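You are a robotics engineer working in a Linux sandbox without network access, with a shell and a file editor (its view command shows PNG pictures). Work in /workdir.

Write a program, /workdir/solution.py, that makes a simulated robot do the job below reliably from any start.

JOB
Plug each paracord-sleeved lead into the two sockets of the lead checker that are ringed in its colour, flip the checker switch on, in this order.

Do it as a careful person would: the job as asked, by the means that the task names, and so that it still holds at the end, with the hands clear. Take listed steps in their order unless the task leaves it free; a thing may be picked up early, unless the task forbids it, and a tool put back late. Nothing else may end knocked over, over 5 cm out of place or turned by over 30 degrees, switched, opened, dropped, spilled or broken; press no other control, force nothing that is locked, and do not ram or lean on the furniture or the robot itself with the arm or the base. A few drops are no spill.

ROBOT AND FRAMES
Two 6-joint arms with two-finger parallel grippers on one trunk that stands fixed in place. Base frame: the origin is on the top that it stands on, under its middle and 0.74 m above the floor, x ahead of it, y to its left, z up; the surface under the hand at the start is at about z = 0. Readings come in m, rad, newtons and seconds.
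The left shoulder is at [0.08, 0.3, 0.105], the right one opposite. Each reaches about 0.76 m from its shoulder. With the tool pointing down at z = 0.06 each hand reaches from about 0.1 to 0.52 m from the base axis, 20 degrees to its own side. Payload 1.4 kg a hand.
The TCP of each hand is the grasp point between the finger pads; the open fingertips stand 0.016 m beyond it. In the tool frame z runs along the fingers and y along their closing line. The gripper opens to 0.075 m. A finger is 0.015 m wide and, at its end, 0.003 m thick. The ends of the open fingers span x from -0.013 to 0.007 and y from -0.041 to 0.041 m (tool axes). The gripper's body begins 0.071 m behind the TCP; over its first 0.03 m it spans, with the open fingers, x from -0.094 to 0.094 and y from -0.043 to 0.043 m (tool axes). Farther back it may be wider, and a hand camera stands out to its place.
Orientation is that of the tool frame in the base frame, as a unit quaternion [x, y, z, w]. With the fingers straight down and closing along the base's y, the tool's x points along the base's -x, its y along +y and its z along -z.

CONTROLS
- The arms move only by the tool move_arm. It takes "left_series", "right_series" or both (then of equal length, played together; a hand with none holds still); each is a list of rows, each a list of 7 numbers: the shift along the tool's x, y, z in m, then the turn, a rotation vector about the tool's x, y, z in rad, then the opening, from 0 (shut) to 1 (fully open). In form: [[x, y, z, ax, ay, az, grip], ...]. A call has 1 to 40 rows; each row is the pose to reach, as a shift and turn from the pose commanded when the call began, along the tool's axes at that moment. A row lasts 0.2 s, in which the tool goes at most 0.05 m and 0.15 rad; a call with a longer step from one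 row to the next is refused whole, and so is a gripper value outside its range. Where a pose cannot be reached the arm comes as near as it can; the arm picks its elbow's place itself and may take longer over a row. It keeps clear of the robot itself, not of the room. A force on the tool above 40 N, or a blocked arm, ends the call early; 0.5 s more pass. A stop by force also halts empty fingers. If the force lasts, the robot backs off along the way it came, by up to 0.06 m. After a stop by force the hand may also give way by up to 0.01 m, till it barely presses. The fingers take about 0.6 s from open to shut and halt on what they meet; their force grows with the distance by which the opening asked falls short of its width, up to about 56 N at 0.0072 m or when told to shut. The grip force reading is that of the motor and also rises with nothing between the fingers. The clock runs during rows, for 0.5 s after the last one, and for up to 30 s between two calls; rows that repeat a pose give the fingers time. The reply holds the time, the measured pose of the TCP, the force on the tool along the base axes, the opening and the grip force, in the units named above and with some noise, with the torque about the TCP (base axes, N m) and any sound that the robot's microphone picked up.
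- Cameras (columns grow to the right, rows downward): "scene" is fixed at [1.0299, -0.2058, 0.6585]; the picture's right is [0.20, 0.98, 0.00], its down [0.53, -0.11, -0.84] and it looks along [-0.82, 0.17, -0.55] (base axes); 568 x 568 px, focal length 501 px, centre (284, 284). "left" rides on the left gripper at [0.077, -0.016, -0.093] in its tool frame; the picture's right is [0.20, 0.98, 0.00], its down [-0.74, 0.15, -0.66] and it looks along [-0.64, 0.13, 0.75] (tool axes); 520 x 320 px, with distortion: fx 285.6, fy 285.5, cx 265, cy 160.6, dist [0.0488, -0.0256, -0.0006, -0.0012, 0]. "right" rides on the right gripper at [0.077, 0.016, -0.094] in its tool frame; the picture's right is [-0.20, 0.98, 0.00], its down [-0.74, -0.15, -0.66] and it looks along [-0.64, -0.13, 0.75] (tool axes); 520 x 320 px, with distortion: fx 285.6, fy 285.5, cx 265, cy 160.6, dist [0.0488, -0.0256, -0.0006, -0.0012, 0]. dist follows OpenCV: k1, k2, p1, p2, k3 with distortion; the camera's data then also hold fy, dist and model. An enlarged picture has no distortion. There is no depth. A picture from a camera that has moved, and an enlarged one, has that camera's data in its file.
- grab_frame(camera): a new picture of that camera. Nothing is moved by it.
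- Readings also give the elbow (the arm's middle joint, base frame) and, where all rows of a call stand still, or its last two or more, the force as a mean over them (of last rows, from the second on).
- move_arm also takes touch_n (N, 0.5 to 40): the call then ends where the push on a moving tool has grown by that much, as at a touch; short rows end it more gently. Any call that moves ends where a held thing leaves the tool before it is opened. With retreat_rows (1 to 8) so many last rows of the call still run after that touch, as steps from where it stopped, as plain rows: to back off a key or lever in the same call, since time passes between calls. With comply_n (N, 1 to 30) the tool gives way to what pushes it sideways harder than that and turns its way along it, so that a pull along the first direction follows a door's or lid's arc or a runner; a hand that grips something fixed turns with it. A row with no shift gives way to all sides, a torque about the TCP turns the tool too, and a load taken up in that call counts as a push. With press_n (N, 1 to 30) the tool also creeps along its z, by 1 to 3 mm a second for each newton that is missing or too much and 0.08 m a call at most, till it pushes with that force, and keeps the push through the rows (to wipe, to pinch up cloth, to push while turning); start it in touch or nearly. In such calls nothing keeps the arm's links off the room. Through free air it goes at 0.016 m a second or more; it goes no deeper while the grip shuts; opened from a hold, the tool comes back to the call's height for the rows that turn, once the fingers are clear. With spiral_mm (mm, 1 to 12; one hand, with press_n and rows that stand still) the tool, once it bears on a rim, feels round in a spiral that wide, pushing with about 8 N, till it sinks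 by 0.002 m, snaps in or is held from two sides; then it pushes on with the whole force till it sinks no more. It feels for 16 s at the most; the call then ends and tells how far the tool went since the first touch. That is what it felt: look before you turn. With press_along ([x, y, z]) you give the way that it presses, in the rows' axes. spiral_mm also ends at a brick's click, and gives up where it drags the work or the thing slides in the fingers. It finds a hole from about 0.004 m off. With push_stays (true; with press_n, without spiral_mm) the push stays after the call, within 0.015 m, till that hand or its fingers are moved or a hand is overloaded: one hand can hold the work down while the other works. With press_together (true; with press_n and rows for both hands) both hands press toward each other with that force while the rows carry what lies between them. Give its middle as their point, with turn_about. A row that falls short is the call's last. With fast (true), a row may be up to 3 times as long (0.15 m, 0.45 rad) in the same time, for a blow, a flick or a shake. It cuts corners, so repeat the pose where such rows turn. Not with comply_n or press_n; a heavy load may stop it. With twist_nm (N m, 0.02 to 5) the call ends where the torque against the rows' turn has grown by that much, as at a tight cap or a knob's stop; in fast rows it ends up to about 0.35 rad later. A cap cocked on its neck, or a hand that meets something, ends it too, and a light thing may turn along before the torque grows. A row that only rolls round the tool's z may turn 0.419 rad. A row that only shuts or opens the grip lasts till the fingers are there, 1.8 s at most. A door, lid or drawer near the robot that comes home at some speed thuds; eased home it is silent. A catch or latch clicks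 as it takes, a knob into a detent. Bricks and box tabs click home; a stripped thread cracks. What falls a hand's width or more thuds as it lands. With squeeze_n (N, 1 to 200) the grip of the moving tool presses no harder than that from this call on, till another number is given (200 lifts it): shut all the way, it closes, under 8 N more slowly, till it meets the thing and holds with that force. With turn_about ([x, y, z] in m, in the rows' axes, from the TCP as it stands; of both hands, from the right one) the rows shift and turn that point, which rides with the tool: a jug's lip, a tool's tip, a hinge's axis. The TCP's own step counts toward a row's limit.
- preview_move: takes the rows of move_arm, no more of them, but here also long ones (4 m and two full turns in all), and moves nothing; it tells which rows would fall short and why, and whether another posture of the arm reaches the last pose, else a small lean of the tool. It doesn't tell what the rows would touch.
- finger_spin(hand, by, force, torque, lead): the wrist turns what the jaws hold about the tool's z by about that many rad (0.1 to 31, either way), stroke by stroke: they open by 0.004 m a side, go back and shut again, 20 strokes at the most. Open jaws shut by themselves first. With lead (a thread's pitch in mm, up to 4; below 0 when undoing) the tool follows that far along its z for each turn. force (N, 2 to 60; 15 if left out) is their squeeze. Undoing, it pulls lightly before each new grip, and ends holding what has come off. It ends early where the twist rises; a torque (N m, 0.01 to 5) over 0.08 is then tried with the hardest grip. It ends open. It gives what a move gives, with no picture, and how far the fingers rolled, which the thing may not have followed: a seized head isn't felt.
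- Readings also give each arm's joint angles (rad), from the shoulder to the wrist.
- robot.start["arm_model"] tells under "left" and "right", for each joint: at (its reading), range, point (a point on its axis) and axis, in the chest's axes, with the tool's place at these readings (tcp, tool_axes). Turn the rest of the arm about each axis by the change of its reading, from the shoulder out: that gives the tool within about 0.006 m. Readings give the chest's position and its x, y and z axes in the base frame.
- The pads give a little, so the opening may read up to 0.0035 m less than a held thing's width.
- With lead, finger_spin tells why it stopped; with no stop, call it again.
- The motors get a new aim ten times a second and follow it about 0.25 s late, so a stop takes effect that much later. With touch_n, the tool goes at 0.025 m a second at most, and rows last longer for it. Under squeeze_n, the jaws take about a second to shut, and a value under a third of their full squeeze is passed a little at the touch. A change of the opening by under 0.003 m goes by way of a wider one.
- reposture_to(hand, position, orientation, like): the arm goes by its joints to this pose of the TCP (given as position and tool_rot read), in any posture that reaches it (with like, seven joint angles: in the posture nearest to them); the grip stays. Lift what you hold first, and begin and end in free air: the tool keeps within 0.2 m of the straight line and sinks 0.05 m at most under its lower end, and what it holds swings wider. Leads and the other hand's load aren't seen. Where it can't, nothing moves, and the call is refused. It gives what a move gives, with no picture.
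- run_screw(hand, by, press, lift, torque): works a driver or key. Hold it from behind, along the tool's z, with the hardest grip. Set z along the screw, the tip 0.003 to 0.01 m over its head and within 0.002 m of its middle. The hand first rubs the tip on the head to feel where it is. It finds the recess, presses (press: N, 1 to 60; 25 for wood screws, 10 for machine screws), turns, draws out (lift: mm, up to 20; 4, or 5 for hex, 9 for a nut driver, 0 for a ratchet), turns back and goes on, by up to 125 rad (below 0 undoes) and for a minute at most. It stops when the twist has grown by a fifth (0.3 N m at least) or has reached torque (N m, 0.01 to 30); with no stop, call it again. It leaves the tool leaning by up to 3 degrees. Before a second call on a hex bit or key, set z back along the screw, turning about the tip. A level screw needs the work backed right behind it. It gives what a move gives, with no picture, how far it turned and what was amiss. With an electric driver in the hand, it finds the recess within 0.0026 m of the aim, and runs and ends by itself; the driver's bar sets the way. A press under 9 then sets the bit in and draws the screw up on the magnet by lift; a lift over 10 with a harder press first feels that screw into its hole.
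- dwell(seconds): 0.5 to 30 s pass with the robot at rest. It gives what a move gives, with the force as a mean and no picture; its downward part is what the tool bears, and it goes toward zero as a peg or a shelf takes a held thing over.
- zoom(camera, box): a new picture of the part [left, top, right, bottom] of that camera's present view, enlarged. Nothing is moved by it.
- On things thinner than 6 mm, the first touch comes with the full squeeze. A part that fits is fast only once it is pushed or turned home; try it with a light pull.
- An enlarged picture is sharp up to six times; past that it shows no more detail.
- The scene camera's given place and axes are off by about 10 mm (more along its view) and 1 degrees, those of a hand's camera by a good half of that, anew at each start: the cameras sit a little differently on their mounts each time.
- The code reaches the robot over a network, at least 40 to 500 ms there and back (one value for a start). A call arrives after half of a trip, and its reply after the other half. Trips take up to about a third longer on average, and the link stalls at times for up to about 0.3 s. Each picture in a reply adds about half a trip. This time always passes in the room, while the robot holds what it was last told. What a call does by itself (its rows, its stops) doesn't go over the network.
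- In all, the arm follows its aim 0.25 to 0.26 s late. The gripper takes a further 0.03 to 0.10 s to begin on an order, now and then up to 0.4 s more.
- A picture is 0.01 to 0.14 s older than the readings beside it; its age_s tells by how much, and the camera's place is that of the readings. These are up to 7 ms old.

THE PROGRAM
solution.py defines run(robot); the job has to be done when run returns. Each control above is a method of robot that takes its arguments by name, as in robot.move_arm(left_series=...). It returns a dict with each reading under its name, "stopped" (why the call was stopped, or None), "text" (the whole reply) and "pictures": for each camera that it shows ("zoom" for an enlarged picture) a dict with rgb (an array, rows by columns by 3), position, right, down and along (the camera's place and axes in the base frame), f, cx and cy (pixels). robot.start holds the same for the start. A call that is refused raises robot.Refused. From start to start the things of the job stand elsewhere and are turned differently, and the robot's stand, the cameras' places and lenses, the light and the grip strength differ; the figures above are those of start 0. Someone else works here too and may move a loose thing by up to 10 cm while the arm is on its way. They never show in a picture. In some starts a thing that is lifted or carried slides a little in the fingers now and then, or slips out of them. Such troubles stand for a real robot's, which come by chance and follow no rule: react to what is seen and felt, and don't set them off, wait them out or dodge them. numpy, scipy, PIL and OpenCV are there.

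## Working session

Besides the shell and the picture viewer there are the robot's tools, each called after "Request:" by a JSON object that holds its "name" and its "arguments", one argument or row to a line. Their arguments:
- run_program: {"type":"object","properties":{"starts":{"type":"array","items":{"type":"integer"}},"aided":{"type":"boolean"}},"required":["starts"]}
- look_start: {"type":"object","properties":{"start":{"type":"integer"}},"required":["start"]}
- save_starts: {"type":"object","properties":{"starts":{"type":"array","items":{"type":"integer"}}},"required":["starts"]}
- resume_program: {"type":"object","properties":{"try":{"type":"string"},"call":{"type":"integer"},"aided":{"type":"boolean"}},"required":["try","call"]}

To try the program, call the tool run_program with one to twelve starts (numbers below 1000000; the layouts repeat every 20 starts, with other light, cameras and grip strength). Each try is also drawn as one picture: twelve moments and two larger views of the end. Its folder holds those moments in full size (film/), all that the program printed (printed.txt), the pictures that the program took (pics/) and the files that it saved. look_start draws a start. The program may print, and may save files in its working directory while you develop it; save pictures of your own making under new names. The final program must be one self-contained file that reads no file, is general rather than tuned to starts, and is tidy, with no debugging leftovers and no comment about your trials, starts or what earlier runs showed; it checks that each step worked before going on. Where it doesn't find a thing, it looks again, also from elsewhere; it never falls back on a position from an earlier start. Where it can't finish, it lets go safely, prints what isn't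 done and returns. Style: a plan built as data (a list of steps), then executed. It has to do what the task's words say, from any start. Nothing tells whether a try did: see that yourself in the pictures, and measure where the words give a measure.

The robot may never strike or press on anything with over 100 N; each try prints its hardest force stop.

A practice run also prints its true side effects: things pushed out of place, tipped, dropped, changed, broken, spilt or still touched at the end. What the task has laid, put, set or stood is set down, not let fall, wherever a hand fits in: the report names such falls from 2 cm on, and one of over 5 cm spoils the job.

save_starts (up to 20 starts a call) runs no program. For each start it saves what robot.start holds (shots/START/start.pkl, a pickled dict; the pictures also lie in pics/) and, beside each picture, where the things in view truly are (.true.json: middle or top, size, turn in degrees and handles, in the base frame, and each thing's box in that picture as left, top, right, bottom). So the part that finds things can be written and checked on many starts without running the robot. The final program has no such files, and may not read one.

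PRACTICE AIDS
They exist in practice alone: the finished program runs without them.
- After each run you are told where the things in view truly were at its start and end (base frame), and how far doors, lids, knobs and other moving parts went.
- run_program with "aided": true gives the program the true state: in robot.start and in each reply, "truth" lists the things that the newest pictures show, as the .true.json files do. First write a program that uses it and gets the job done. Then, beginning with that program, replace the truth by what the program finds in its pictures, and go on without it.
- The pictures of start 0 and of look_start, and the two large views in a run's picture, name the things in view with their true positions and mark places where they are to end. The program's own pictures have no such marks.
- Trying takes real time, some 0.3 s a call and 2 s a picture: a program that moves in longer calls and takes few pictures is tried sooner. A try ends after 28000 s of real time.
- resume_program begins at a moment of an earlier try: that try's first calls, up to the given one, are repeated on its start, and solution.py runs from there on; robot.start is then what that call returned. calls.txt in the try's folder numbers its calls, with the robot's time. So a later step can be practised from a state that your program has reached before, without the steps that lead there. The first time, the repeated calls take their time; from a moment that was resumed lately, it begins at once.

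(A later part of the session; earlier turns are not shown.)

View /workdir/v/m0.jpg

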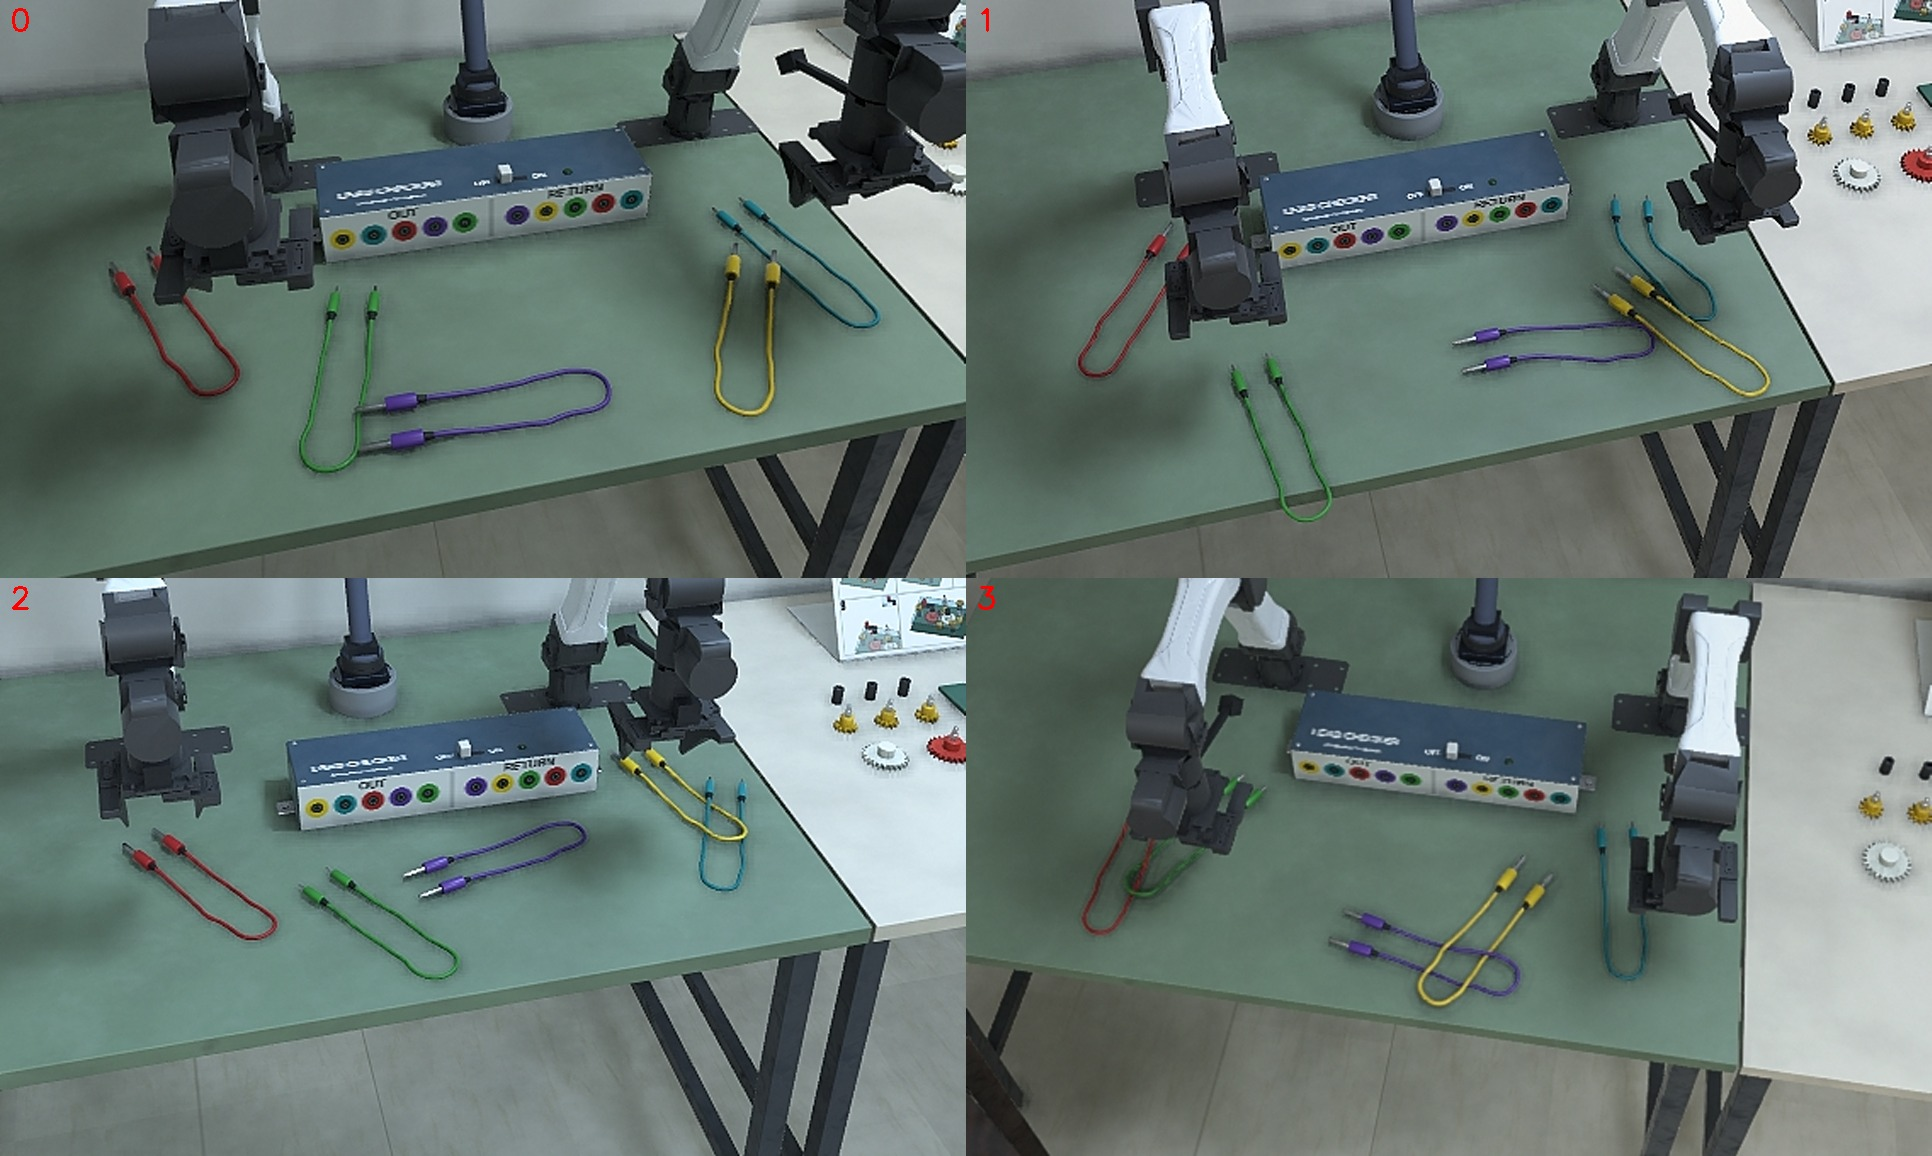

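View /workdir/v/m2.jpg

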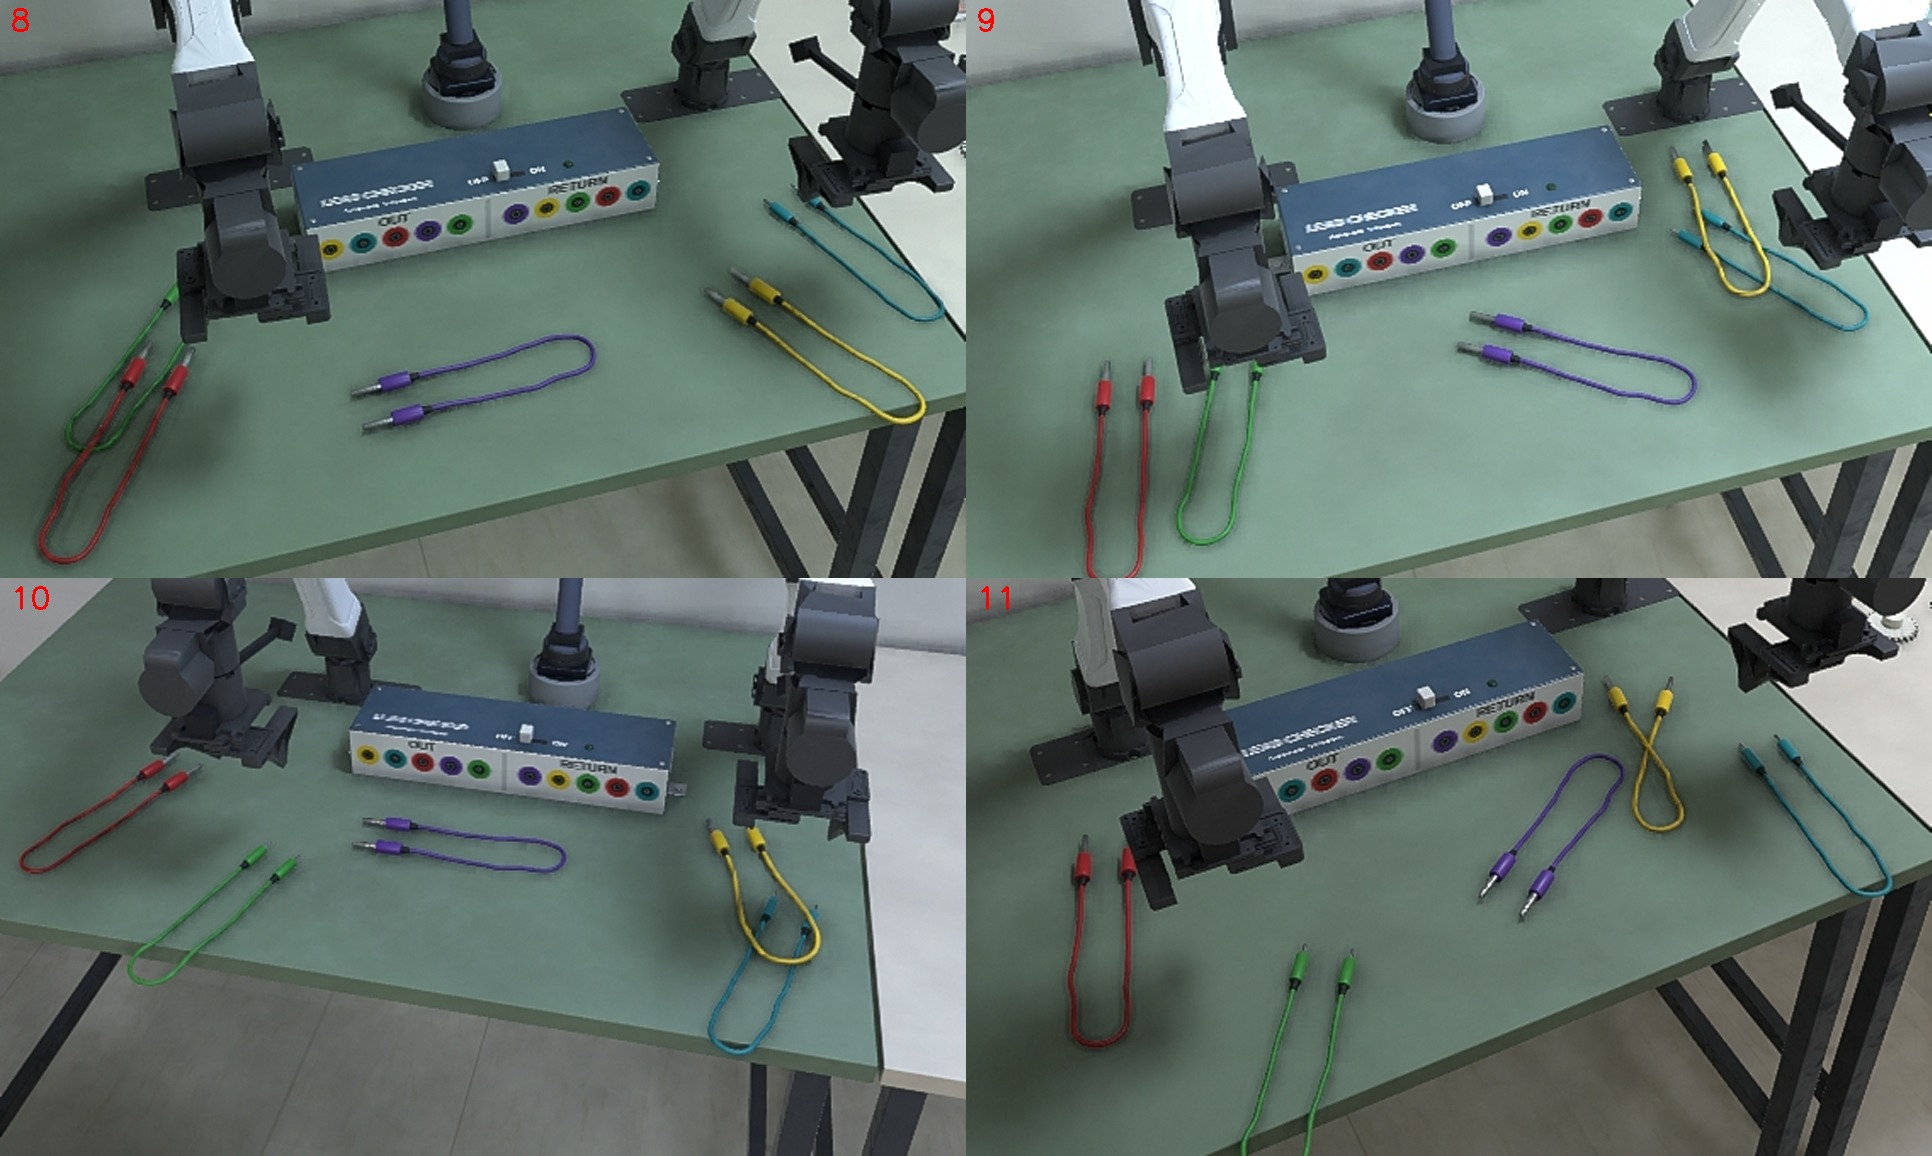

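View /workdir/v/m3.jpg

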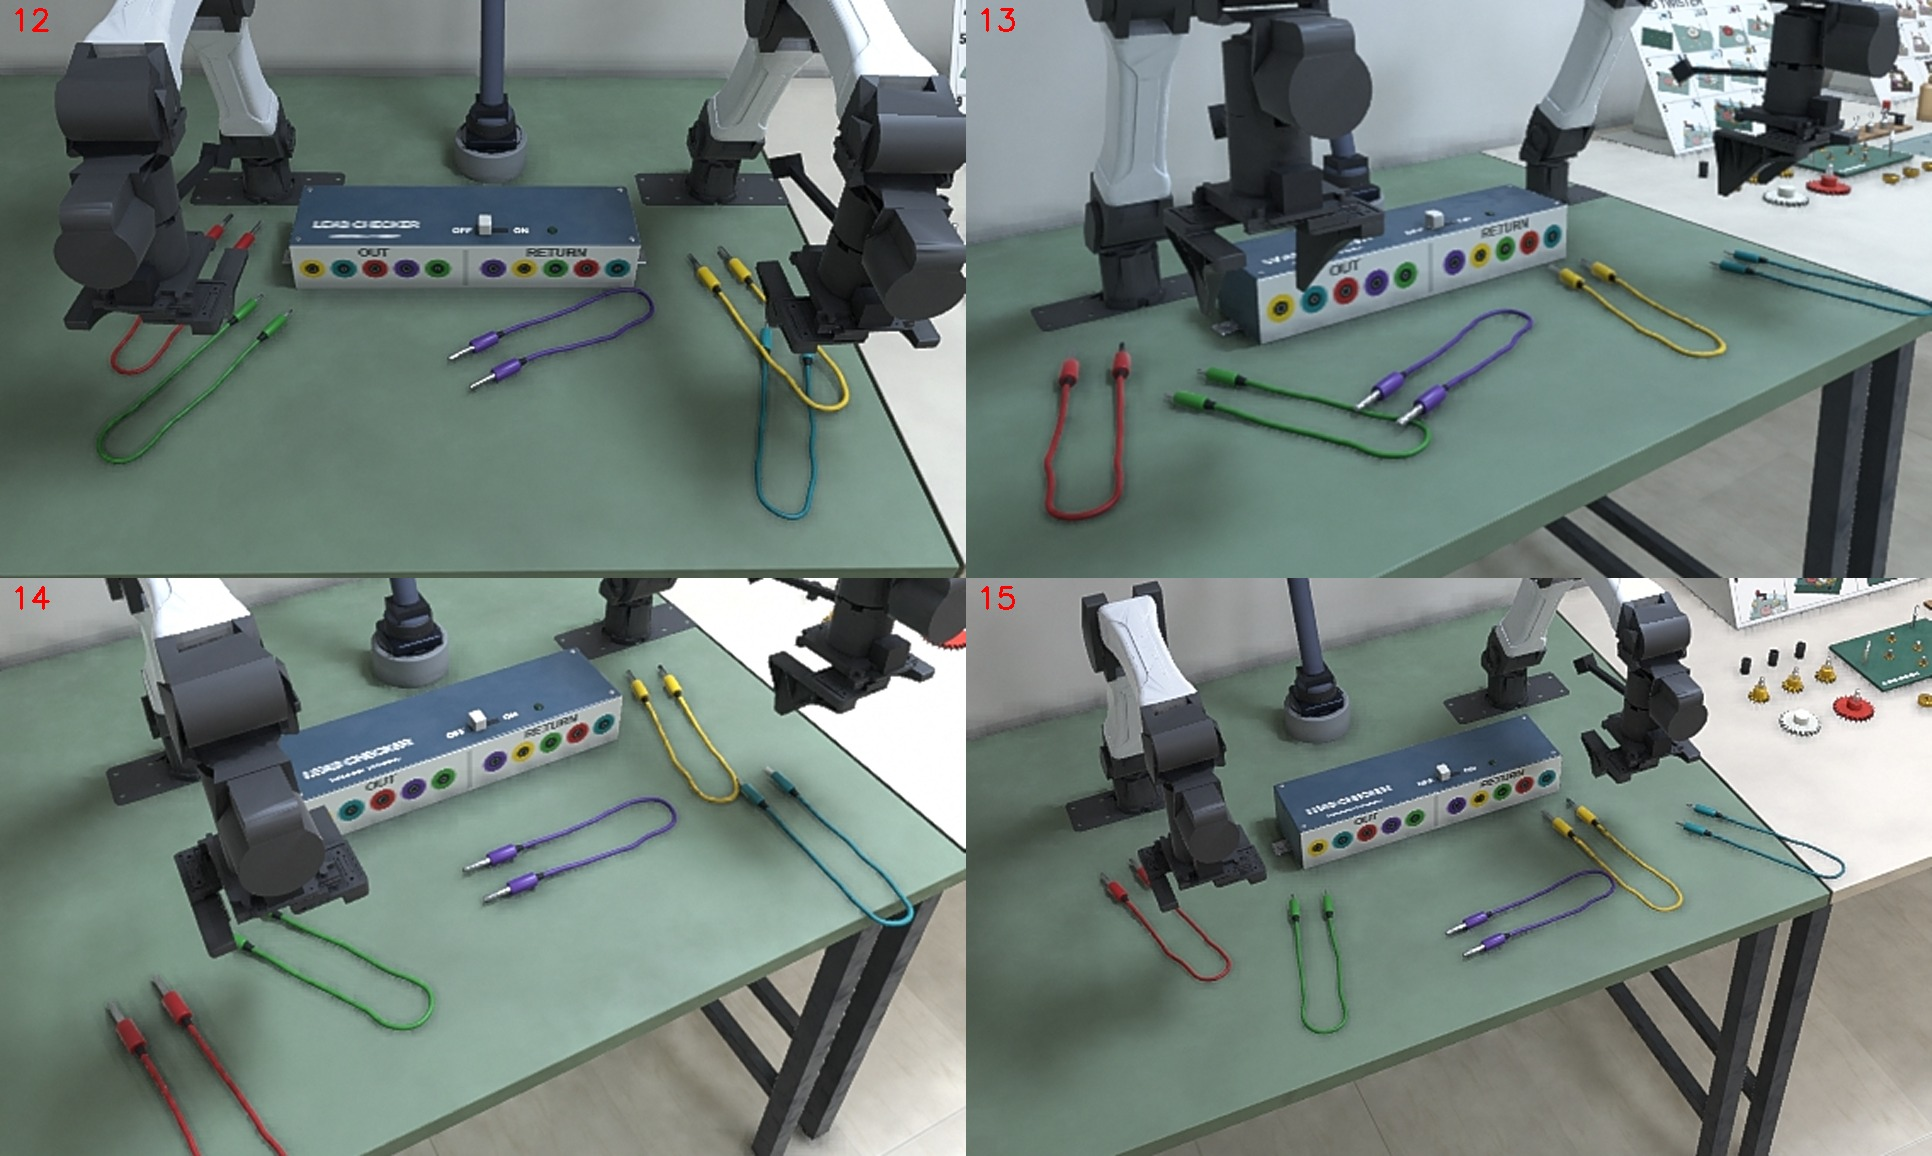

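```bash
cd /workdir; cat > solution.py <<'E'
import numpy as np, pickle, time
def run(robot):
    out=[]
    def rec(n,r):
        out.append((n,r)); print('==',n,time.time()-t0,list(r.keys()),list(r.get('pictures',{}).keys())); print(r['text'])
    t0=time.time()
    print([a for a in dir(robot)])
    rec('z1',robot.zoom(camera='scene',box=[185,270,285,370]))
    rec('z2',robot.zoom(camera='scene',box=[285,260,385,360]))
    rec('z3',robot.zoom(camera='scene',box=[170,360,280,470]))
    rec('z4',robot.zoom(camera='scene',box=[405,300,500,395]))
    rec('z5',robot.zoom(camera='right',box=[340,60,500,170]))
    rec('z6',robot.zoom(camera='right',box=[0,0,520,320]))
    rec('m1',robot.move_arm(right_series=[[0.02*i,0,0,0,0,0,0.3] for i in range(1,5)]))
    rec('g',robot.grab_frame(camera='right'))
    rec('p',robot.preview_move(right_series=[[0,0.3,0.05,0,0,0,0.3],[0,0.6,0.05,0,0,0,0.3]]))
    rec('d',robot.dwell(seconds=5))
    rec('m2',robot.move_arm(right_series=[[0,0,0,0,0,0,0.0]]*4))
    rec('z7',robot.zoom(camera='right',box=[200,60,330,190]))
    pickle.dump(out,open('out.pkl','wb'))
E
```

```text
(no output)
```

Request:
{"name": "run_program", "arguments": {
  "starts": [0],
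  "aided": true
}}

```text
start 0: the program ran to its end; ended at 14 s after 12 calls; force stops 0; side effects: none; picture: runs/002_start0/film.png
truly, at the start (base frame, m): yellow lead middle [0.479, 0.184, 0.003]; yellow plug middle [0.356, 0.229, 0.008], turned 60.0 degrees; yellow plug middle [0.378, 0.267, 0.008], turned 60.0 degrees; teal lead middle [0.39, 0.31, 0.003]; teal plug middle [0.279, 0.257, 0.006], turned 106.0 degrees; teal plug middle [0.267, 0.299, 0.006], turned 106.0 degrees; red lead middle [0.339, -0.386, 0.003]; red plug middle [0.233, -0.463, 0.008], turned 117.0 degrees; red plug middle [0.213, -0.424, 0.008], turned 117.0 degrees; purple lead middle [0.496, -0.055, 0.003]; purple plug middle [0.52, -0.184, 0.008], turned -180.0 degrees; purple plug middle [0.476, -0.184, 0.008], turned -180.0 degrees; green lead middle [0.447, -0.231, 0.003]; green plug middle [0.323, -0.229, 0.006], turned 79.0 degrees; green plug middle [0.332, -0.186, 0.006], turned 79.0 degrees; checker switch middle [0.225, -0.013, 0.079], slid to 0.0 (shut 0.0, open 0.018)
truly, at the end (base frame, m): yellow lead middle [0.479, 0.184, 0.003]; yellow plug middle [0.356, 0.229, 0.008], turned 60.0 degrees; yellow plug middle [0.378, 0.267, 0.008], turned 60.0 degrees; teal lead middle [0.39, 0.31, 0.003]; teal plug middle [0.279, 0.257, 0.006], turned 106.0 degrees; teal plug middle [0.267, 0.299, 0.006], turned 106.0 degrees; red lead middle [0.339, -0.386, 0.003]; red plug middle [0.233, -0.463, 0.008], turned 117.0 degrees; red plug middle [0.213, -0.424, 0.008], turned 117.0 degrees; purple lead middle [0.496, -0.055, 0.003]; purple plug middle [0.52, -0.184, 0.008], turned -180.0 degrees; purple plug middle [0.476, -0.184, 0.008], turned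 -180.0 degrees; green lead middle [0.447, -0.231, 0.003]; green plug middle [0.323, -0.229, 0.006], turned 79.0 degrees; green plug middle [0.332, -0.186, 0.006], turned 79.0 degrees; checker switch middle [0.225, -0.013, 0.079], slid to 0.0 (shut 0.0, open 0.018)
truly, parts that move: checker switch slides from 0 (shut) to 18 (open) mm: 0 at the start, 0 to 0 on the way, 0 at the end
 'right_ft_torque', 'right_gripper_width', 'right_finger_force', 'right_joint angles', 'right_elbow', 'chest position', 'chest axes', 'truth', 'pictures'] []
clock: 11.1
left_position: [0.398, 0.2979, 0.1317]
left_tool_rot: [-0.003, 1.0, -0.002, 0.001]
left_ft_force: [-0.4, -0.3, 0.8]
left_mean force: [0.03, -0.07, -0.01]
left_ft_torque: [0.0, -0.03, 0.02]
left_gripper_width: 0.075
left_finger_force: 0.1
left_joint angles: [0.003, 0.433, 0.0, 1.269, 1.438, 1.567, 0.009]
left_elbow: [0.1903, 0.2971, 0.344]
right_position: [0.3196, -0.2971, 0.1307]
right_tool_rot: [0.001, 1.0, 0.002, -0.001]
right_ft_force: [1.0, 0.1, 0.8]
right_mean force: [0.91, -0.08, 0.32]
right_ft_torque: [-0.02, 0.01, -0.01]
right_gripper_width: 0.0224
right_finger_force: 0.2
right_joint angles: [0.007, 0.12, 0.0, 1.676, 1.347, 1.567, 0.009]
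right_elbow: [0.1109, -0.3022, 0.3674]
chest position: [0.0001, -0.0, 0.1051]
chest axes: [[1.0, 0.0, 0.0], [0.0, 1.0, 0.0], [0.0, 0.0, 1.0]]
== m2 7.865134000778198 ['stopped', 'text', 'clock', 'left_position', 'left_tool_rot', 'left_ft_force', 'left_mean force', 'left_ft_torque', 'left_gripper_width', 'left_finger_force', 'left_joint angles', 'left_elbow', 'right_position', 'right_tool_rot', 'right_ft_force', 'right_mean force', 'right_ft_torque', 'right_gripper_width', 'right_finger_force', 'right_joint angles', 'right_elbow', "right joints allow a turn about the tool's z of", 'chest position', 'chest axes', 'truth', 'pictures'] []
clock: 12.9
left_position: [0.398, 0.2979, 0.1317]
left_tool_rot: [-0.003, 1.0, -0.002, 0.001]
left_ft_force: [0.3, 0.4, -0.1]
left_mean force: [0.01, -0.12, 0.1]
left_ft_torque: [-0.01, 0.0, -0.02]
left_gripper_width: 0.075
left_finger_force: 0.1
left_joint angles: [0.003, 0.433, 0.0, 1.269, 1.438, 1.567, 0.009]
left_elbow: [0.1903, 0.2971, 0.344]
right_position: [0.3197, -0.2971, 0.1309]
right_tool_rot: [0.001, 1.0, 0.002, 0.0]
right_ft_force: [1.3, 0.8, 0.3]
right_mean force: [1.13, 0.08, 0.12]
right_ft_torque: [0.01, 0.0, -0.01]
right_gripper_width: 0.0
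right_finger_force: 37.9
right_joint angles: [0.007, 0.119, 0.0, 1.677, 1.346, 1.567, 0.009]
right_elbow: [0.1097, -0.3016, 0.3696]
right joints allow a turn about the tool's z of: [2.094, -2.094]
chest position: [0.0001, -0.0, 0.1051]
chest axes: [[1.0, 0.0, 0.0], [0.0, 1.0, 0.0], [0.0, 0.0, 1.0]]
== z7 8.300979852676392 ['stopped', 'text', '2.48 times; it has an f, cx and cy of its own', 'truth', 'pictures'] ['zoom']
2.48 times; it has an f, cx and cy of its own
```

```bash
cd /workdir; ls -R runs; cat runs/002_start0/calls.txt | cut -c1-200; grep -v -E '^(left_|chest)' runs/002_start0/printed.txt | cut -c1-500 | head -40; cat runs/002_start0/pics/*zoom*.json
```

```text
runs:
002_start0

runs/002_start0:
calls.txt
film
film.png
out.pkl
pics
printed.txt
solution.py

runs/002_start0/film:
00_0s.png
01_0s.png
02_5s.png
03_5s.png
04_5s.png
05_5s.png
06_11s.png
07_11s.png
08_11s.png
09_11s.png
10_14s.png
11_14s.png

runs/002_start0/pics:
000_left.json
000_left.png
000_right.json
000_right.png
000_scene.json
000_scene.png
001_zoom.json
001_zoom.png
002_zoom.json
002_zoom.png
003_zoom.json
003_zoom.png
004_zoom.json
004_zoom.png
005_zoom.json
005_zoom.png
006_zoom.json
006_zoom.png
008_right.json
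008_right.png
014_zoom.json
014_zoom.png
1 0.2 s zoom
2 0.7 s zoom
3 1.1 s zoom
4 1.6 s zoom
5 2.1 s zoom
6 2.5 s zoom
7 4.5 s move_arm
8 4.8 s grab_frame
9 5.3 s preview_move
10 11.1 s dwell
11 12.9 s move_arm
12 13.2 s zoom
['Refused', '__class__', '__delattr__', '__dict__', '__dir__', '__doc__', '__eq__', '__firstlineno__', '__format__', '__ge__', '__getattr__', '__getattribute__', '__getstate__', '__gt__', '__hash__', '__init__', '__init_subclass__', '__le__', '__lt__', '__module__', '__ne__', '__new__', '__reduce__', '__reduce_ex__', '__repr__', '__setattr__', '__sizeof__', '__static_attributes__', '__str__', '__subclasshook__', '__weakref__', '_answer', '_n', 'start']
== z1 0.7141835689544678 ['stopped', 'text', '5.68 times; it has an f, cx and cy of its own', 'truth', 'pictures'] ['zoom']
5.68 times; it has an f, cx and cy of its own
== z2 1.314286231994629 ['stopped', 'text', '5.68 times; it has an f, cx and cy of its own', 'truth', 'pictures'] ['zoom']
5.68 times; it has an f, cx and cy of its own
== z3 1.9056615829467773 ['stopped', 'text', '5.16 times; it has an f, cx and cy of its own', 'truth', 'pictures'] ['zoom']
5.16 times; it has an f, cx and cy of its own
== z4 2.519902467727661 ['stopped', 'text', '5.98 times; it has an f, cx and cy of its own', 'truth', 'pictures'] ['zoom']
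5.98 times; it has an f, cx and cy of its own
== z5 3.0517940521240234 ['stopped', 'text', '2.94 times; it has an f, cx and cy of its own', 'truth', 'pictures'] ['zoom']
2.94 times; it has an f, cx and cy of its own
== z6 3.5062124729156494 ['stopped', 'text', '1.02 times; it has an f, cx and cy of its own', 'truth', 'pictures'] ['zoom']
1.02 times; it has an f, cx and cy of its own
== m1 4.2829155921936035 ['stopped', 'text', 'clock', 'left_position', 'left_tool_rot', 'left_ft_force', 'left_ft_torque', 'left_gripper_width', 'left_finger_force', 'left_joint angles', 'left_elbow', 'right_position', 'right_tool_rot', 'right_ft_force', 'right_ft_torque', 'right_gripper_width', 'right_finger_force', 'right_joint angles', 'right_elbow', "right joints allow a turn about the tool's z of", 'chest position', 'chest axes', 'truth', 'pictures'] []
clock: 4.5
right_position: [0.3199, -0.2972, 0.1309]
right_tool_rot: [0.001, 1.0, 0.002, -0.001]
right_ft_force: [2.0, -0.3, 0.4]
right_ft_torque: [0.02, 0.03, 0.0]
right_gripper_width: 0.0224
right_finger_force: 0.1
right_joint angles: [0.007, 0.122, 0.0, 1.674, 1.349, 1.567, 0.01]
right_elbow: [0.1109, -0.3022, 0.3674]
right joints allow a turn about the tool's z of: [2.094, -2.094]
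== g 4.867855548858643 ['stopped', 'text', 'taken', 'truth', 'pictures'] ['right']
taken
== p 5.168494462966919 ['stopped', 'text', 'right hand would fall short', 'truth', 'pictures'] []
right hand would fall short: row 2 (row 2: joint 4 at its end (1 is at the shoulder); short by 0.234 m and 0.0 rad; no clear posture reaches the last pose from here)
== d 7.088979482650757 ['stopped', 'text', 'clock', 'left_position', 'left_tool_rot', 'left_ft_force', 'left_mean force', 'left_ft_torque', 'left_gripper_width', 'left_finger_force', 'left_joint angles', 'left_elbow', 'right_position', 'right_tool_rot', 'right_ft_force', 'right_mean force', 'right_ft_torque', 'right_gripper_width', 'right_finger_force', 'right_joint angles', 'right_elbow', 'chest position', 'chest axes', 'truth', 'pictures'] []
clock: 11.1
right_position: [0.3196, -0.2971, 0.1307]
right_tool_rot: [0.001, 1.0, 0.002, -0.001]
right_ft_force: [1.0, 0.1, 0.8]
right_mean force: [0.91, -0.08, 0.32]
right_ft_torque: [-0.02, 0.01, -0.01]
right_gripper_width: 0.0224
right_finger_force: 0.2
right_joint angles: [0.007, 0.12, 0.0, 1.676, 1.347, 1.567, 0.009]
right_elbow: [0.1109, -0.3022, 0.3674]
== m2 7.865134000778198 ['stopped', 'text', 'clock', 'left_position', 'left_tool_rot', 'left_ft_force', 'left_mean force', 'left_ft_torque', 'left_gripper_width', 'left_finger_force', 'left_joint angles', 'left_elbow', 'right_position', 'right_tool_rot', 'right_ft_force', 'right_mean force', 'right_ft_torque', 'right_gripper_width', 'right_finger_force', 'right_joint angles', 'right_elbow', "right joints allow a turn about the tool's z of", 'chest position', 'chest axes', 'truth', 'pictures'] []
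{"position": [1.0299, -0.2058, 0.6585], "right": [0.2019, 0.9794, 0.0], "down": [0.5347, -0.1102, -0.8379], "along": [-0.8206, 0.1692, -0.5459], "f": 2847.2, "cx": 562.3, "cy": 79.5, "age_s": 0.077}{"position": [1.0299, -0.2058, 0.6585], "right": [0.2019, 0.9794, 0.0], "down": [0.5347, -0.1102, -0.8379], "along": [-0.8206, 0.1692, -0.5459], "f": 2847.2, "cx": -5.7, "cy": 136.3, "age_s": 0.072}{"position": [1.0299, -0.2058, 0.6585], "right": [0.2019, 0.9794, 0.0], "down": [0.5347, -0.1102, -0.8379], "along": [-0.8206, 0.1692, -0.5459], "f": 2588.4, "cx": 588.7, "cy": -392.4, "age_s": 0.087}{"position": [1.0299, -0.2058, 0.6585], "right": [0.2019, 0.9794, 0.0], "down": [0.5347, -0.1102, -0.8379], "along": [-0.8206, 0.1692, -0.5459], "f": 2997.1, "cx": -723.5, "cy": -95.7, "age_s": 0.082}{"position": [0.3209, -0.2811, 0.2246], "right": [0.2081, 0.9781, 0.004], "down": [0.7361, -0.1593, 0.6579], "along": [0.6441, -0.134, -0.7532], "f": 839.7, "cx": -189.0, "cy": 293.2, "age_s": 0.07}{"position": [0.3209, -0.2811, 0.2246], "right": [0.2081, 0.9781, 0.004], "down": [0.7361, -0.1593, 0.6579], "along": [0.6441, -0.134, -0.7532], "f": 289.9, "cx": 264.0, "cy": 160.9, "age_s": 0.088}{"position": [0.2421, -0.2811, 0.2248], "right": [0.2051, 0.9787, 0.0031], "down": [0.7381, -0.1568, 0.6562], "along": [0.6427, -0.1323, -0.7546], "f": 708.3, "cx": 259.8, "cy": 247.9, "age_s": 0.087}
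```

```bash
cd /workdir; cat > tile.py <<'E'
import sys,cv2,numpy as np
def tile(ims,cols,out,scale=1.0,names=None):
    ims=[cv2.imread(i) if isinstance(i,str) else i for i in ims]
    if scale!=1: ims=[cv2.resize(i,None,fx=scale,fy=scale,interpolation=cv2.INTER_AREA if scale<1 else cv2.INTER_CUBIC) for i in ims]
    h=max(i.shape[0] for i in ims);w=max(i.shape[1] for i in ims)
    rows=(len(ims)+cols-1)//cols
    hs=[max(i.shape[0] for i in ims[r*cols:(r+1)*cols]) for r in range(rows)]
    o=np.zeros((sum(hs),cols*w,3),np.uint8)
    for k,i in enumerate(ims):
        y=sum(hs[:k//cols]);x=k%cols*w
        o[y:y+i.shape[0],x:x+i.shape[1]]=i if i.ndim==3 else i[...,None]
        if names: cv2.putText(o,str(names[k]),(x+3,y+13),0,0.45,(255,0,255),1)
    cv2.imwrite(out,o,[1,92])
if __name__=='__main__':
    import os
    tile(sys.argv[4:],int(sys.argv[2]),sys.argv[1],float(sys.argv[3]),[os.path.basename(a)[:-4] for a in sys.argv[4:]])
E
P=runs/002_start0/pics; python3 tile.py v/a.jpg 3 1 $P/00[1-6]_zoom.png $P/008_right.png $P/014_zoom.png
```

```text
(no output)
```

View /workdir/v/a.jpg

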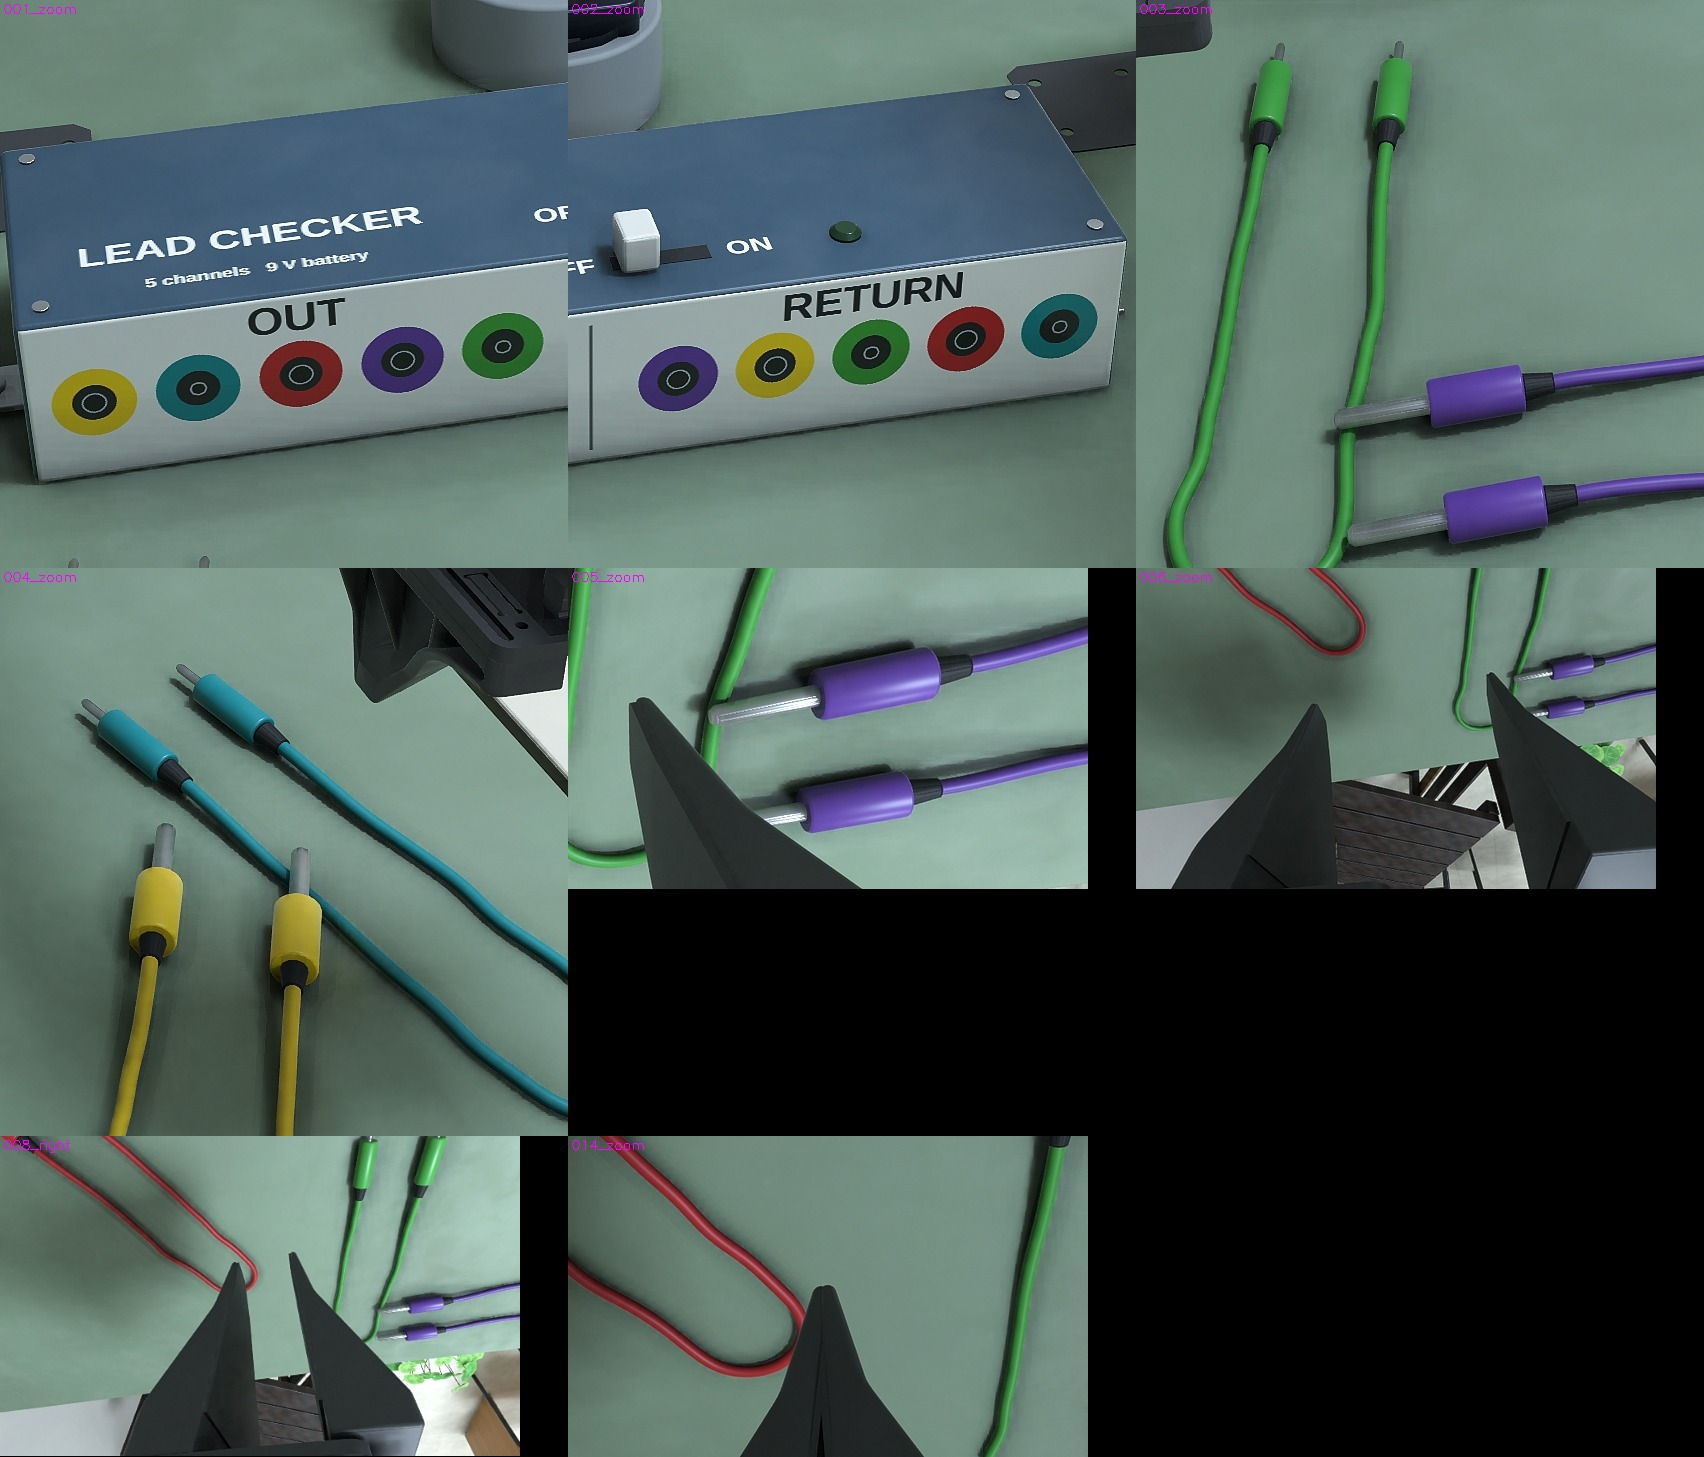

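```bash
cd /workdir; mkdir -p src; cat > t1.py <<'E'
import pickle,numpy as np
from scipy.spatial.transform import Rotation as Rot
np.set_printoptions(precision=4,suppress=True,linewidth=150)
for s in (0,5):
  d=pickle.load(open(f'shots/{s}/start.pkl','rb'))
  for side in ('left','right'):
    m=d['arm_model'][side]
    P=np.array(m['point']);A=np.array(m['axis']);at=np.array(m['at'])
    q=np.array([0,0,0,np.pi/2,np.pi/2,np.pi/2,0])
    R=np.eye(3);t=np.zeros(3)
    for i in range(7):
        if i==2: continue
        print(i,R@P[i]+t+d['chest position'],R@A[i])
        Ri=Rot.from_rotvec(A[i]/np.linalg.norm(A[i])*(q[i]-at[i])).as_matrix()
        t=t+R@(P[i]-Ri@P[i]);R=R@Ri
    print('tcp',R@m['tcp']+t+d['chest position'],(R@np.array(m['tool_axes']).T).ravel())
    p=d['pictures'][side]; Rt=np.array(m['tool_axes']).T
    print('cam',Rt.T@(p['position']-np.array(m['tcp'])-[0,0,.105]),Rt.T@p['right'],Rt.T@p['down'],Rt.T@p['along'])
for s in range(20):
  d=pickle.load(open(f'shots/{s}/start.pkl','rb'))
  o=[]
  for side in ('left','right'):
    m=d['arm_model'][side];p=d['pictures'][side]; Rt=np.array(m['tool_axes']).T
    o+=[Rt.T@(p['position']-np.array(m['tcp'])-[0,0,.105]),Rt.T@p['along']]
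  print(s,*o,p['cx'],p['dist'][0],d['left_ft_force'],d['right_position'])
E
python3 t1.py
```

```text
0 [0.0601 0.3    0.0642] [ 0.  0. -1.]
1 [0.0801 0.3    0.1051] [0.0001 1.     0.    ]
3 [0.0801 0.2999 0.3691] [0.0001 1.     0.    ]
4 [0.3251 0.3    0.4291] [0.0001 1.     0.    ]
5 [0.3646 0.3    0.3551] [ 1.     -0.0001 -0.    ]
6 [0.3251 0.3    0.3198] [0.     0.0001 1.    ]
tcp [0.281  0.3    0.1888] [-1.      0.     -0.      0.      1.     -0.0001  0.     -0.0001 -1.    ]
cam [ 0.0775 -0.0154 -0.0936] [0.2022 0.9793 0.0002] [-0.739   0.1528 -0.6561] [-0.6426  0.1325  0.7547]
0 [ 0.0601 -0.3     0.0642] [0. 0. 1.]
1 [ 0.0801 -0.3     0.1051] [-0.0001  1.      0.    ]
3 [ 0.0801 -0.3     0.3692] [-0.0001  1.     -0.    ]
4 [ 0.3251 -0.3     0.4292] [-0.0001  1.      0.    ]
5 [ 0.3646 -0.3     0.3552] [-1.     -0.0001 -0.    ]
6 [ 0.3251 -0.3     0.3199] [-0.     -0.0001 -1.    ]
tcp [ 0.2811 -0.3001  0.1888] [-1.     -0.0001 -0.     -0.0001  1.     -0.0001  0.     -0.     -1.    ]
cam [ 0.0772  0.0165 -0.0937] [-0.2035  0.9791  0.0005] [-0.7388 -0.1531 -0.6563] [-0.6424 -0.1341  0.7546]
0 [0.0598 0.2999 0.0641] [ 0.  0. -1.]
1 [0.0798 0.2999 0.105 ] [0. 1. 0.]
3 [0.0798 0.2998 0.369 ] [0. 1. 0.]
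4 [0.3248 0.2999 0.429 ] [0. 1. 0.]
5 [0.3643 0.2999 0.355 ] [ 1. -0. -0.]
6 [0.3248 0.2999 0.3197] [ 0.     -0.0001  1.    ]
tcp [0.2808 0.2999 0.1887] [-1.     -0.     -0.     -0.0001  1.      0.0001 -0.      0.     -1.    ]
cam [ 0.0781 -0.0153 -0.0937] [0.2014 0.9795 0.0003] [-0.7394  0.1523 -0.6558] [-0.6423  0.132   0.755 ]
0 [ 0.0598 -0.3001  0.0641] [0. 0. 1.]
1 [ 0.0798 -0.3001  0.105 ] [-0.  1.  0.]
3 [ 0.0798 -0.3001  0.369 ] [-0.  1.  0.]
4 [ 0.3248 -0.3001  0.4291] [-0.  1.  0.]
5 [ 0.3643 -0.3     0.355 ] [-1.     -0.      0.0002]
6 [ 0.3248 -0.3001  0.3198] [-0.0001  0.     -1.    ]
tcp [ 0.2807 -0.3001  0.1888] [-1.      0.     -0.0001 -0.      1.      0.      0.0001 -0.     -1.    ]
cam [ 0.0772  0.0165 -0.0942] [-0.2042  0.9789  0.0002] [-0.739  -0.154  -0.6558] [-0.642  -0.1341  0.7549]
0 [ 0.0775 -0.0154 -0.0936] [-0.6426  0.1325  0.7547] [ 0.0772  0.0165 -0.0937] [-0.6424 -0.1341  0.7546] 265.0 0.0488 [1.0, 0.2, -0.5] [0.3983, -0.2977, 0.131]
1 [ 0.0779 -0.0167 -0.0933] [-0.6428  0.1321  0.7545] [ 0.0779  0.0161 -0.0939] [-0.6429 -0.1343  0.7541] 265.0 0.0488 [-0.1, -0.2, -0.5] [0.3982, -0.2971, 0.131]
2 [ 0.0765 -0.0162 -0.0935] [-0.6424  0.1326  0.7548] [ 0.0773  0.0155 -0.0938] [-0.6427 -0.134   0.7543] 265.0 0.0488 [-0.3, -0.4, 0.4] [0.3974, -0.2979, 0.1322]
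3 [ 0.0783 -0.0167 -0.0936] [-0.6421  0.1334  0.755 ] [ 0.0781  0.0161 -0.0942] [-0.6418 -0.1331  0.7553] 265.0 0.0488 [-0.3, -0.5, 0.2] [0.3992, -0.2976, 0.131]
4 [ 0.078  -0.0167 -0.0937] [-0.6424  0.1345  0.7545] [ 0.078   0.0161 -0.0938] [-0.6425 -0.1321  0.7548] 265.0 0.0488 [-0.3, -0.4, -0.6] [0.3985, -0.298, 0.131]
5 [ 0.0781 -0.0153 -0.0937] [-0.6423  0.132   0.755 ] [ 0.0772  0.0165 -0.0942] [-0.642  -0.1341  0.7549] 265.0 0.0488 [0.2, 0.3, 0.9] [0.3984, -0.2976, 0.1309]
6 [ 0.0765 -0.0159 -0.0935] [-0.6434  0.1329  0.7539] [ 0.0772  0.0158 -0.0939] [-0.643  -0.1336  0.7541] 265.0 0.0488 [0.0, 0.2, -0.6] [0.3979, -0.298, 0.1313]
7 [ 0.0778 -0.0165 -0.0933] [-0.6433  0.1326  0.754 ] [ 0.0777  0.0161 -0.0939] [-0.6433 -0.1335  0.754 ] 265.0 0.0488 [0.4, -0.3, -0.5] [0.3992, -0.2975, 0.1309]
8 [ 0.0768 -0.016  -0.0935] [-0.6426  0.1332  0.7545] [ 0.0773  0.0158 -0.0939] [-0.6429 -0.1335  0.7543] 265.0 0.0488 [-0.6, -0.4, -0.3] [0.3986, -0.2973, 0.131]
9 [ 0.0769 -0.0161 -0.0936] [-0.6436  0.1333  0.7537] [ 0.0769  0.0159 -0.094 ] [-0.6434 -0.1333  0.7539] 265.0 0.0488 [0.1, 0.8, -0.1] [0.3988, -0.2977, 0.131]
10 [ 0.0775 -0.0169 -0.0935] [-0.6433  0.133   0.754 ] [ 0.0777  0.0158 -0.0941] [-0.6435 -0.1335  0.7538] 265.0 0.0488 [-0.9, -0.4, -0.9] [0.3994, -0.2978, 0.131]
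11 [ 0.0781 -0.0159 -0.0937] [-0.6432  0.1341  0.7539] [ 0.0777  0.0164 -0.0938] [-0.6436 -0.1326  0.7539] 265.0 0.0488 [-0.7, 0.0, 2.0] [0.3968, -0.2973, 0.1314]
12 [ 0.0772 -0.0154 -0.0939] [-0.6428  0.134   0.7542] [ 0.077   0.0164 -0.0941] [-0.6429 -0.1325  0.7544] 265.0 0.0488 [0.3, -0.5, -0.1] [0.3974, -0.2973, 0.1319]
13 [ 0.0772 -0.0167 -0.0936] [-0.6431  0.133   0.7542] [ 0.0777  0.0157 -0.0938] [-0.6428 -0.1334  0.7543] 265.0 0.0488 [0.0, -0.3, -0.7] [0.3981, -0.2975, 0.1311]
14 [ 0.0771 -0.0168 -0.0937] [-0.6437  0.1348  0.7533] [ 0.0777  0.0156 -0.0943] [-0.6441 -0.1318  0.7535] 265.0 0.0488 [-0.3, -0.5, 0.4] [0.3985, -0.2972, 0.131]
15 [ 0.0769 -0.0158 -0.0933] [-0.6432  0.1331  0.7541] [ 0.077   0.016  -0.0937] [-0.6436 -0.1333  0.7537] 265.0 0.0488 [0.3, 0.2, 0.2] [0.3971, -0.2975, 0.1318]
16 [ 0.077  -0.0155 -0.0936] [-0.6428  0.1336  0.7543] [ 0.0767  0.0161 -0.0941] [-0.6433 -0.1328  0.7542] 265.0 0.0488 [-0.4, 0.9, 0.5] [0.3994, -0.2976, 0.1309]
17 [ 0.0777 -0.0155 -0.0935] [-0.6435  0.133   0.7538] [ 0.0774  0.0165 -0.0939] [-0.6433 -0.1334  0.7539] 265.0 0.0488 [0.8, 0.2, -0.6] [0.3971, -0.2976, 0.1314]
18 [ 0.0766 -0.0166 -0.0935] [-0.6441  0.1329  0.7533] [ 0.0773  0.0157 -0.0942] [-0.6439 -0.1338  0.7534] 265.0 0.0488 [-0.1, -0.3, 0.1] [0.3983, -0.2977, 0.1312]
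19 [ 0.0767 -0.0157 -0.0935] [-0.6423  0.1333  0.7547] [ 0.0771  0.016  -0.0938] [-0.6425 -0.1335  0.7546] 265.0 0.0488 [-0.6, -0.9, 0.2] [0.3988, -0.2975, 0.1312]
```

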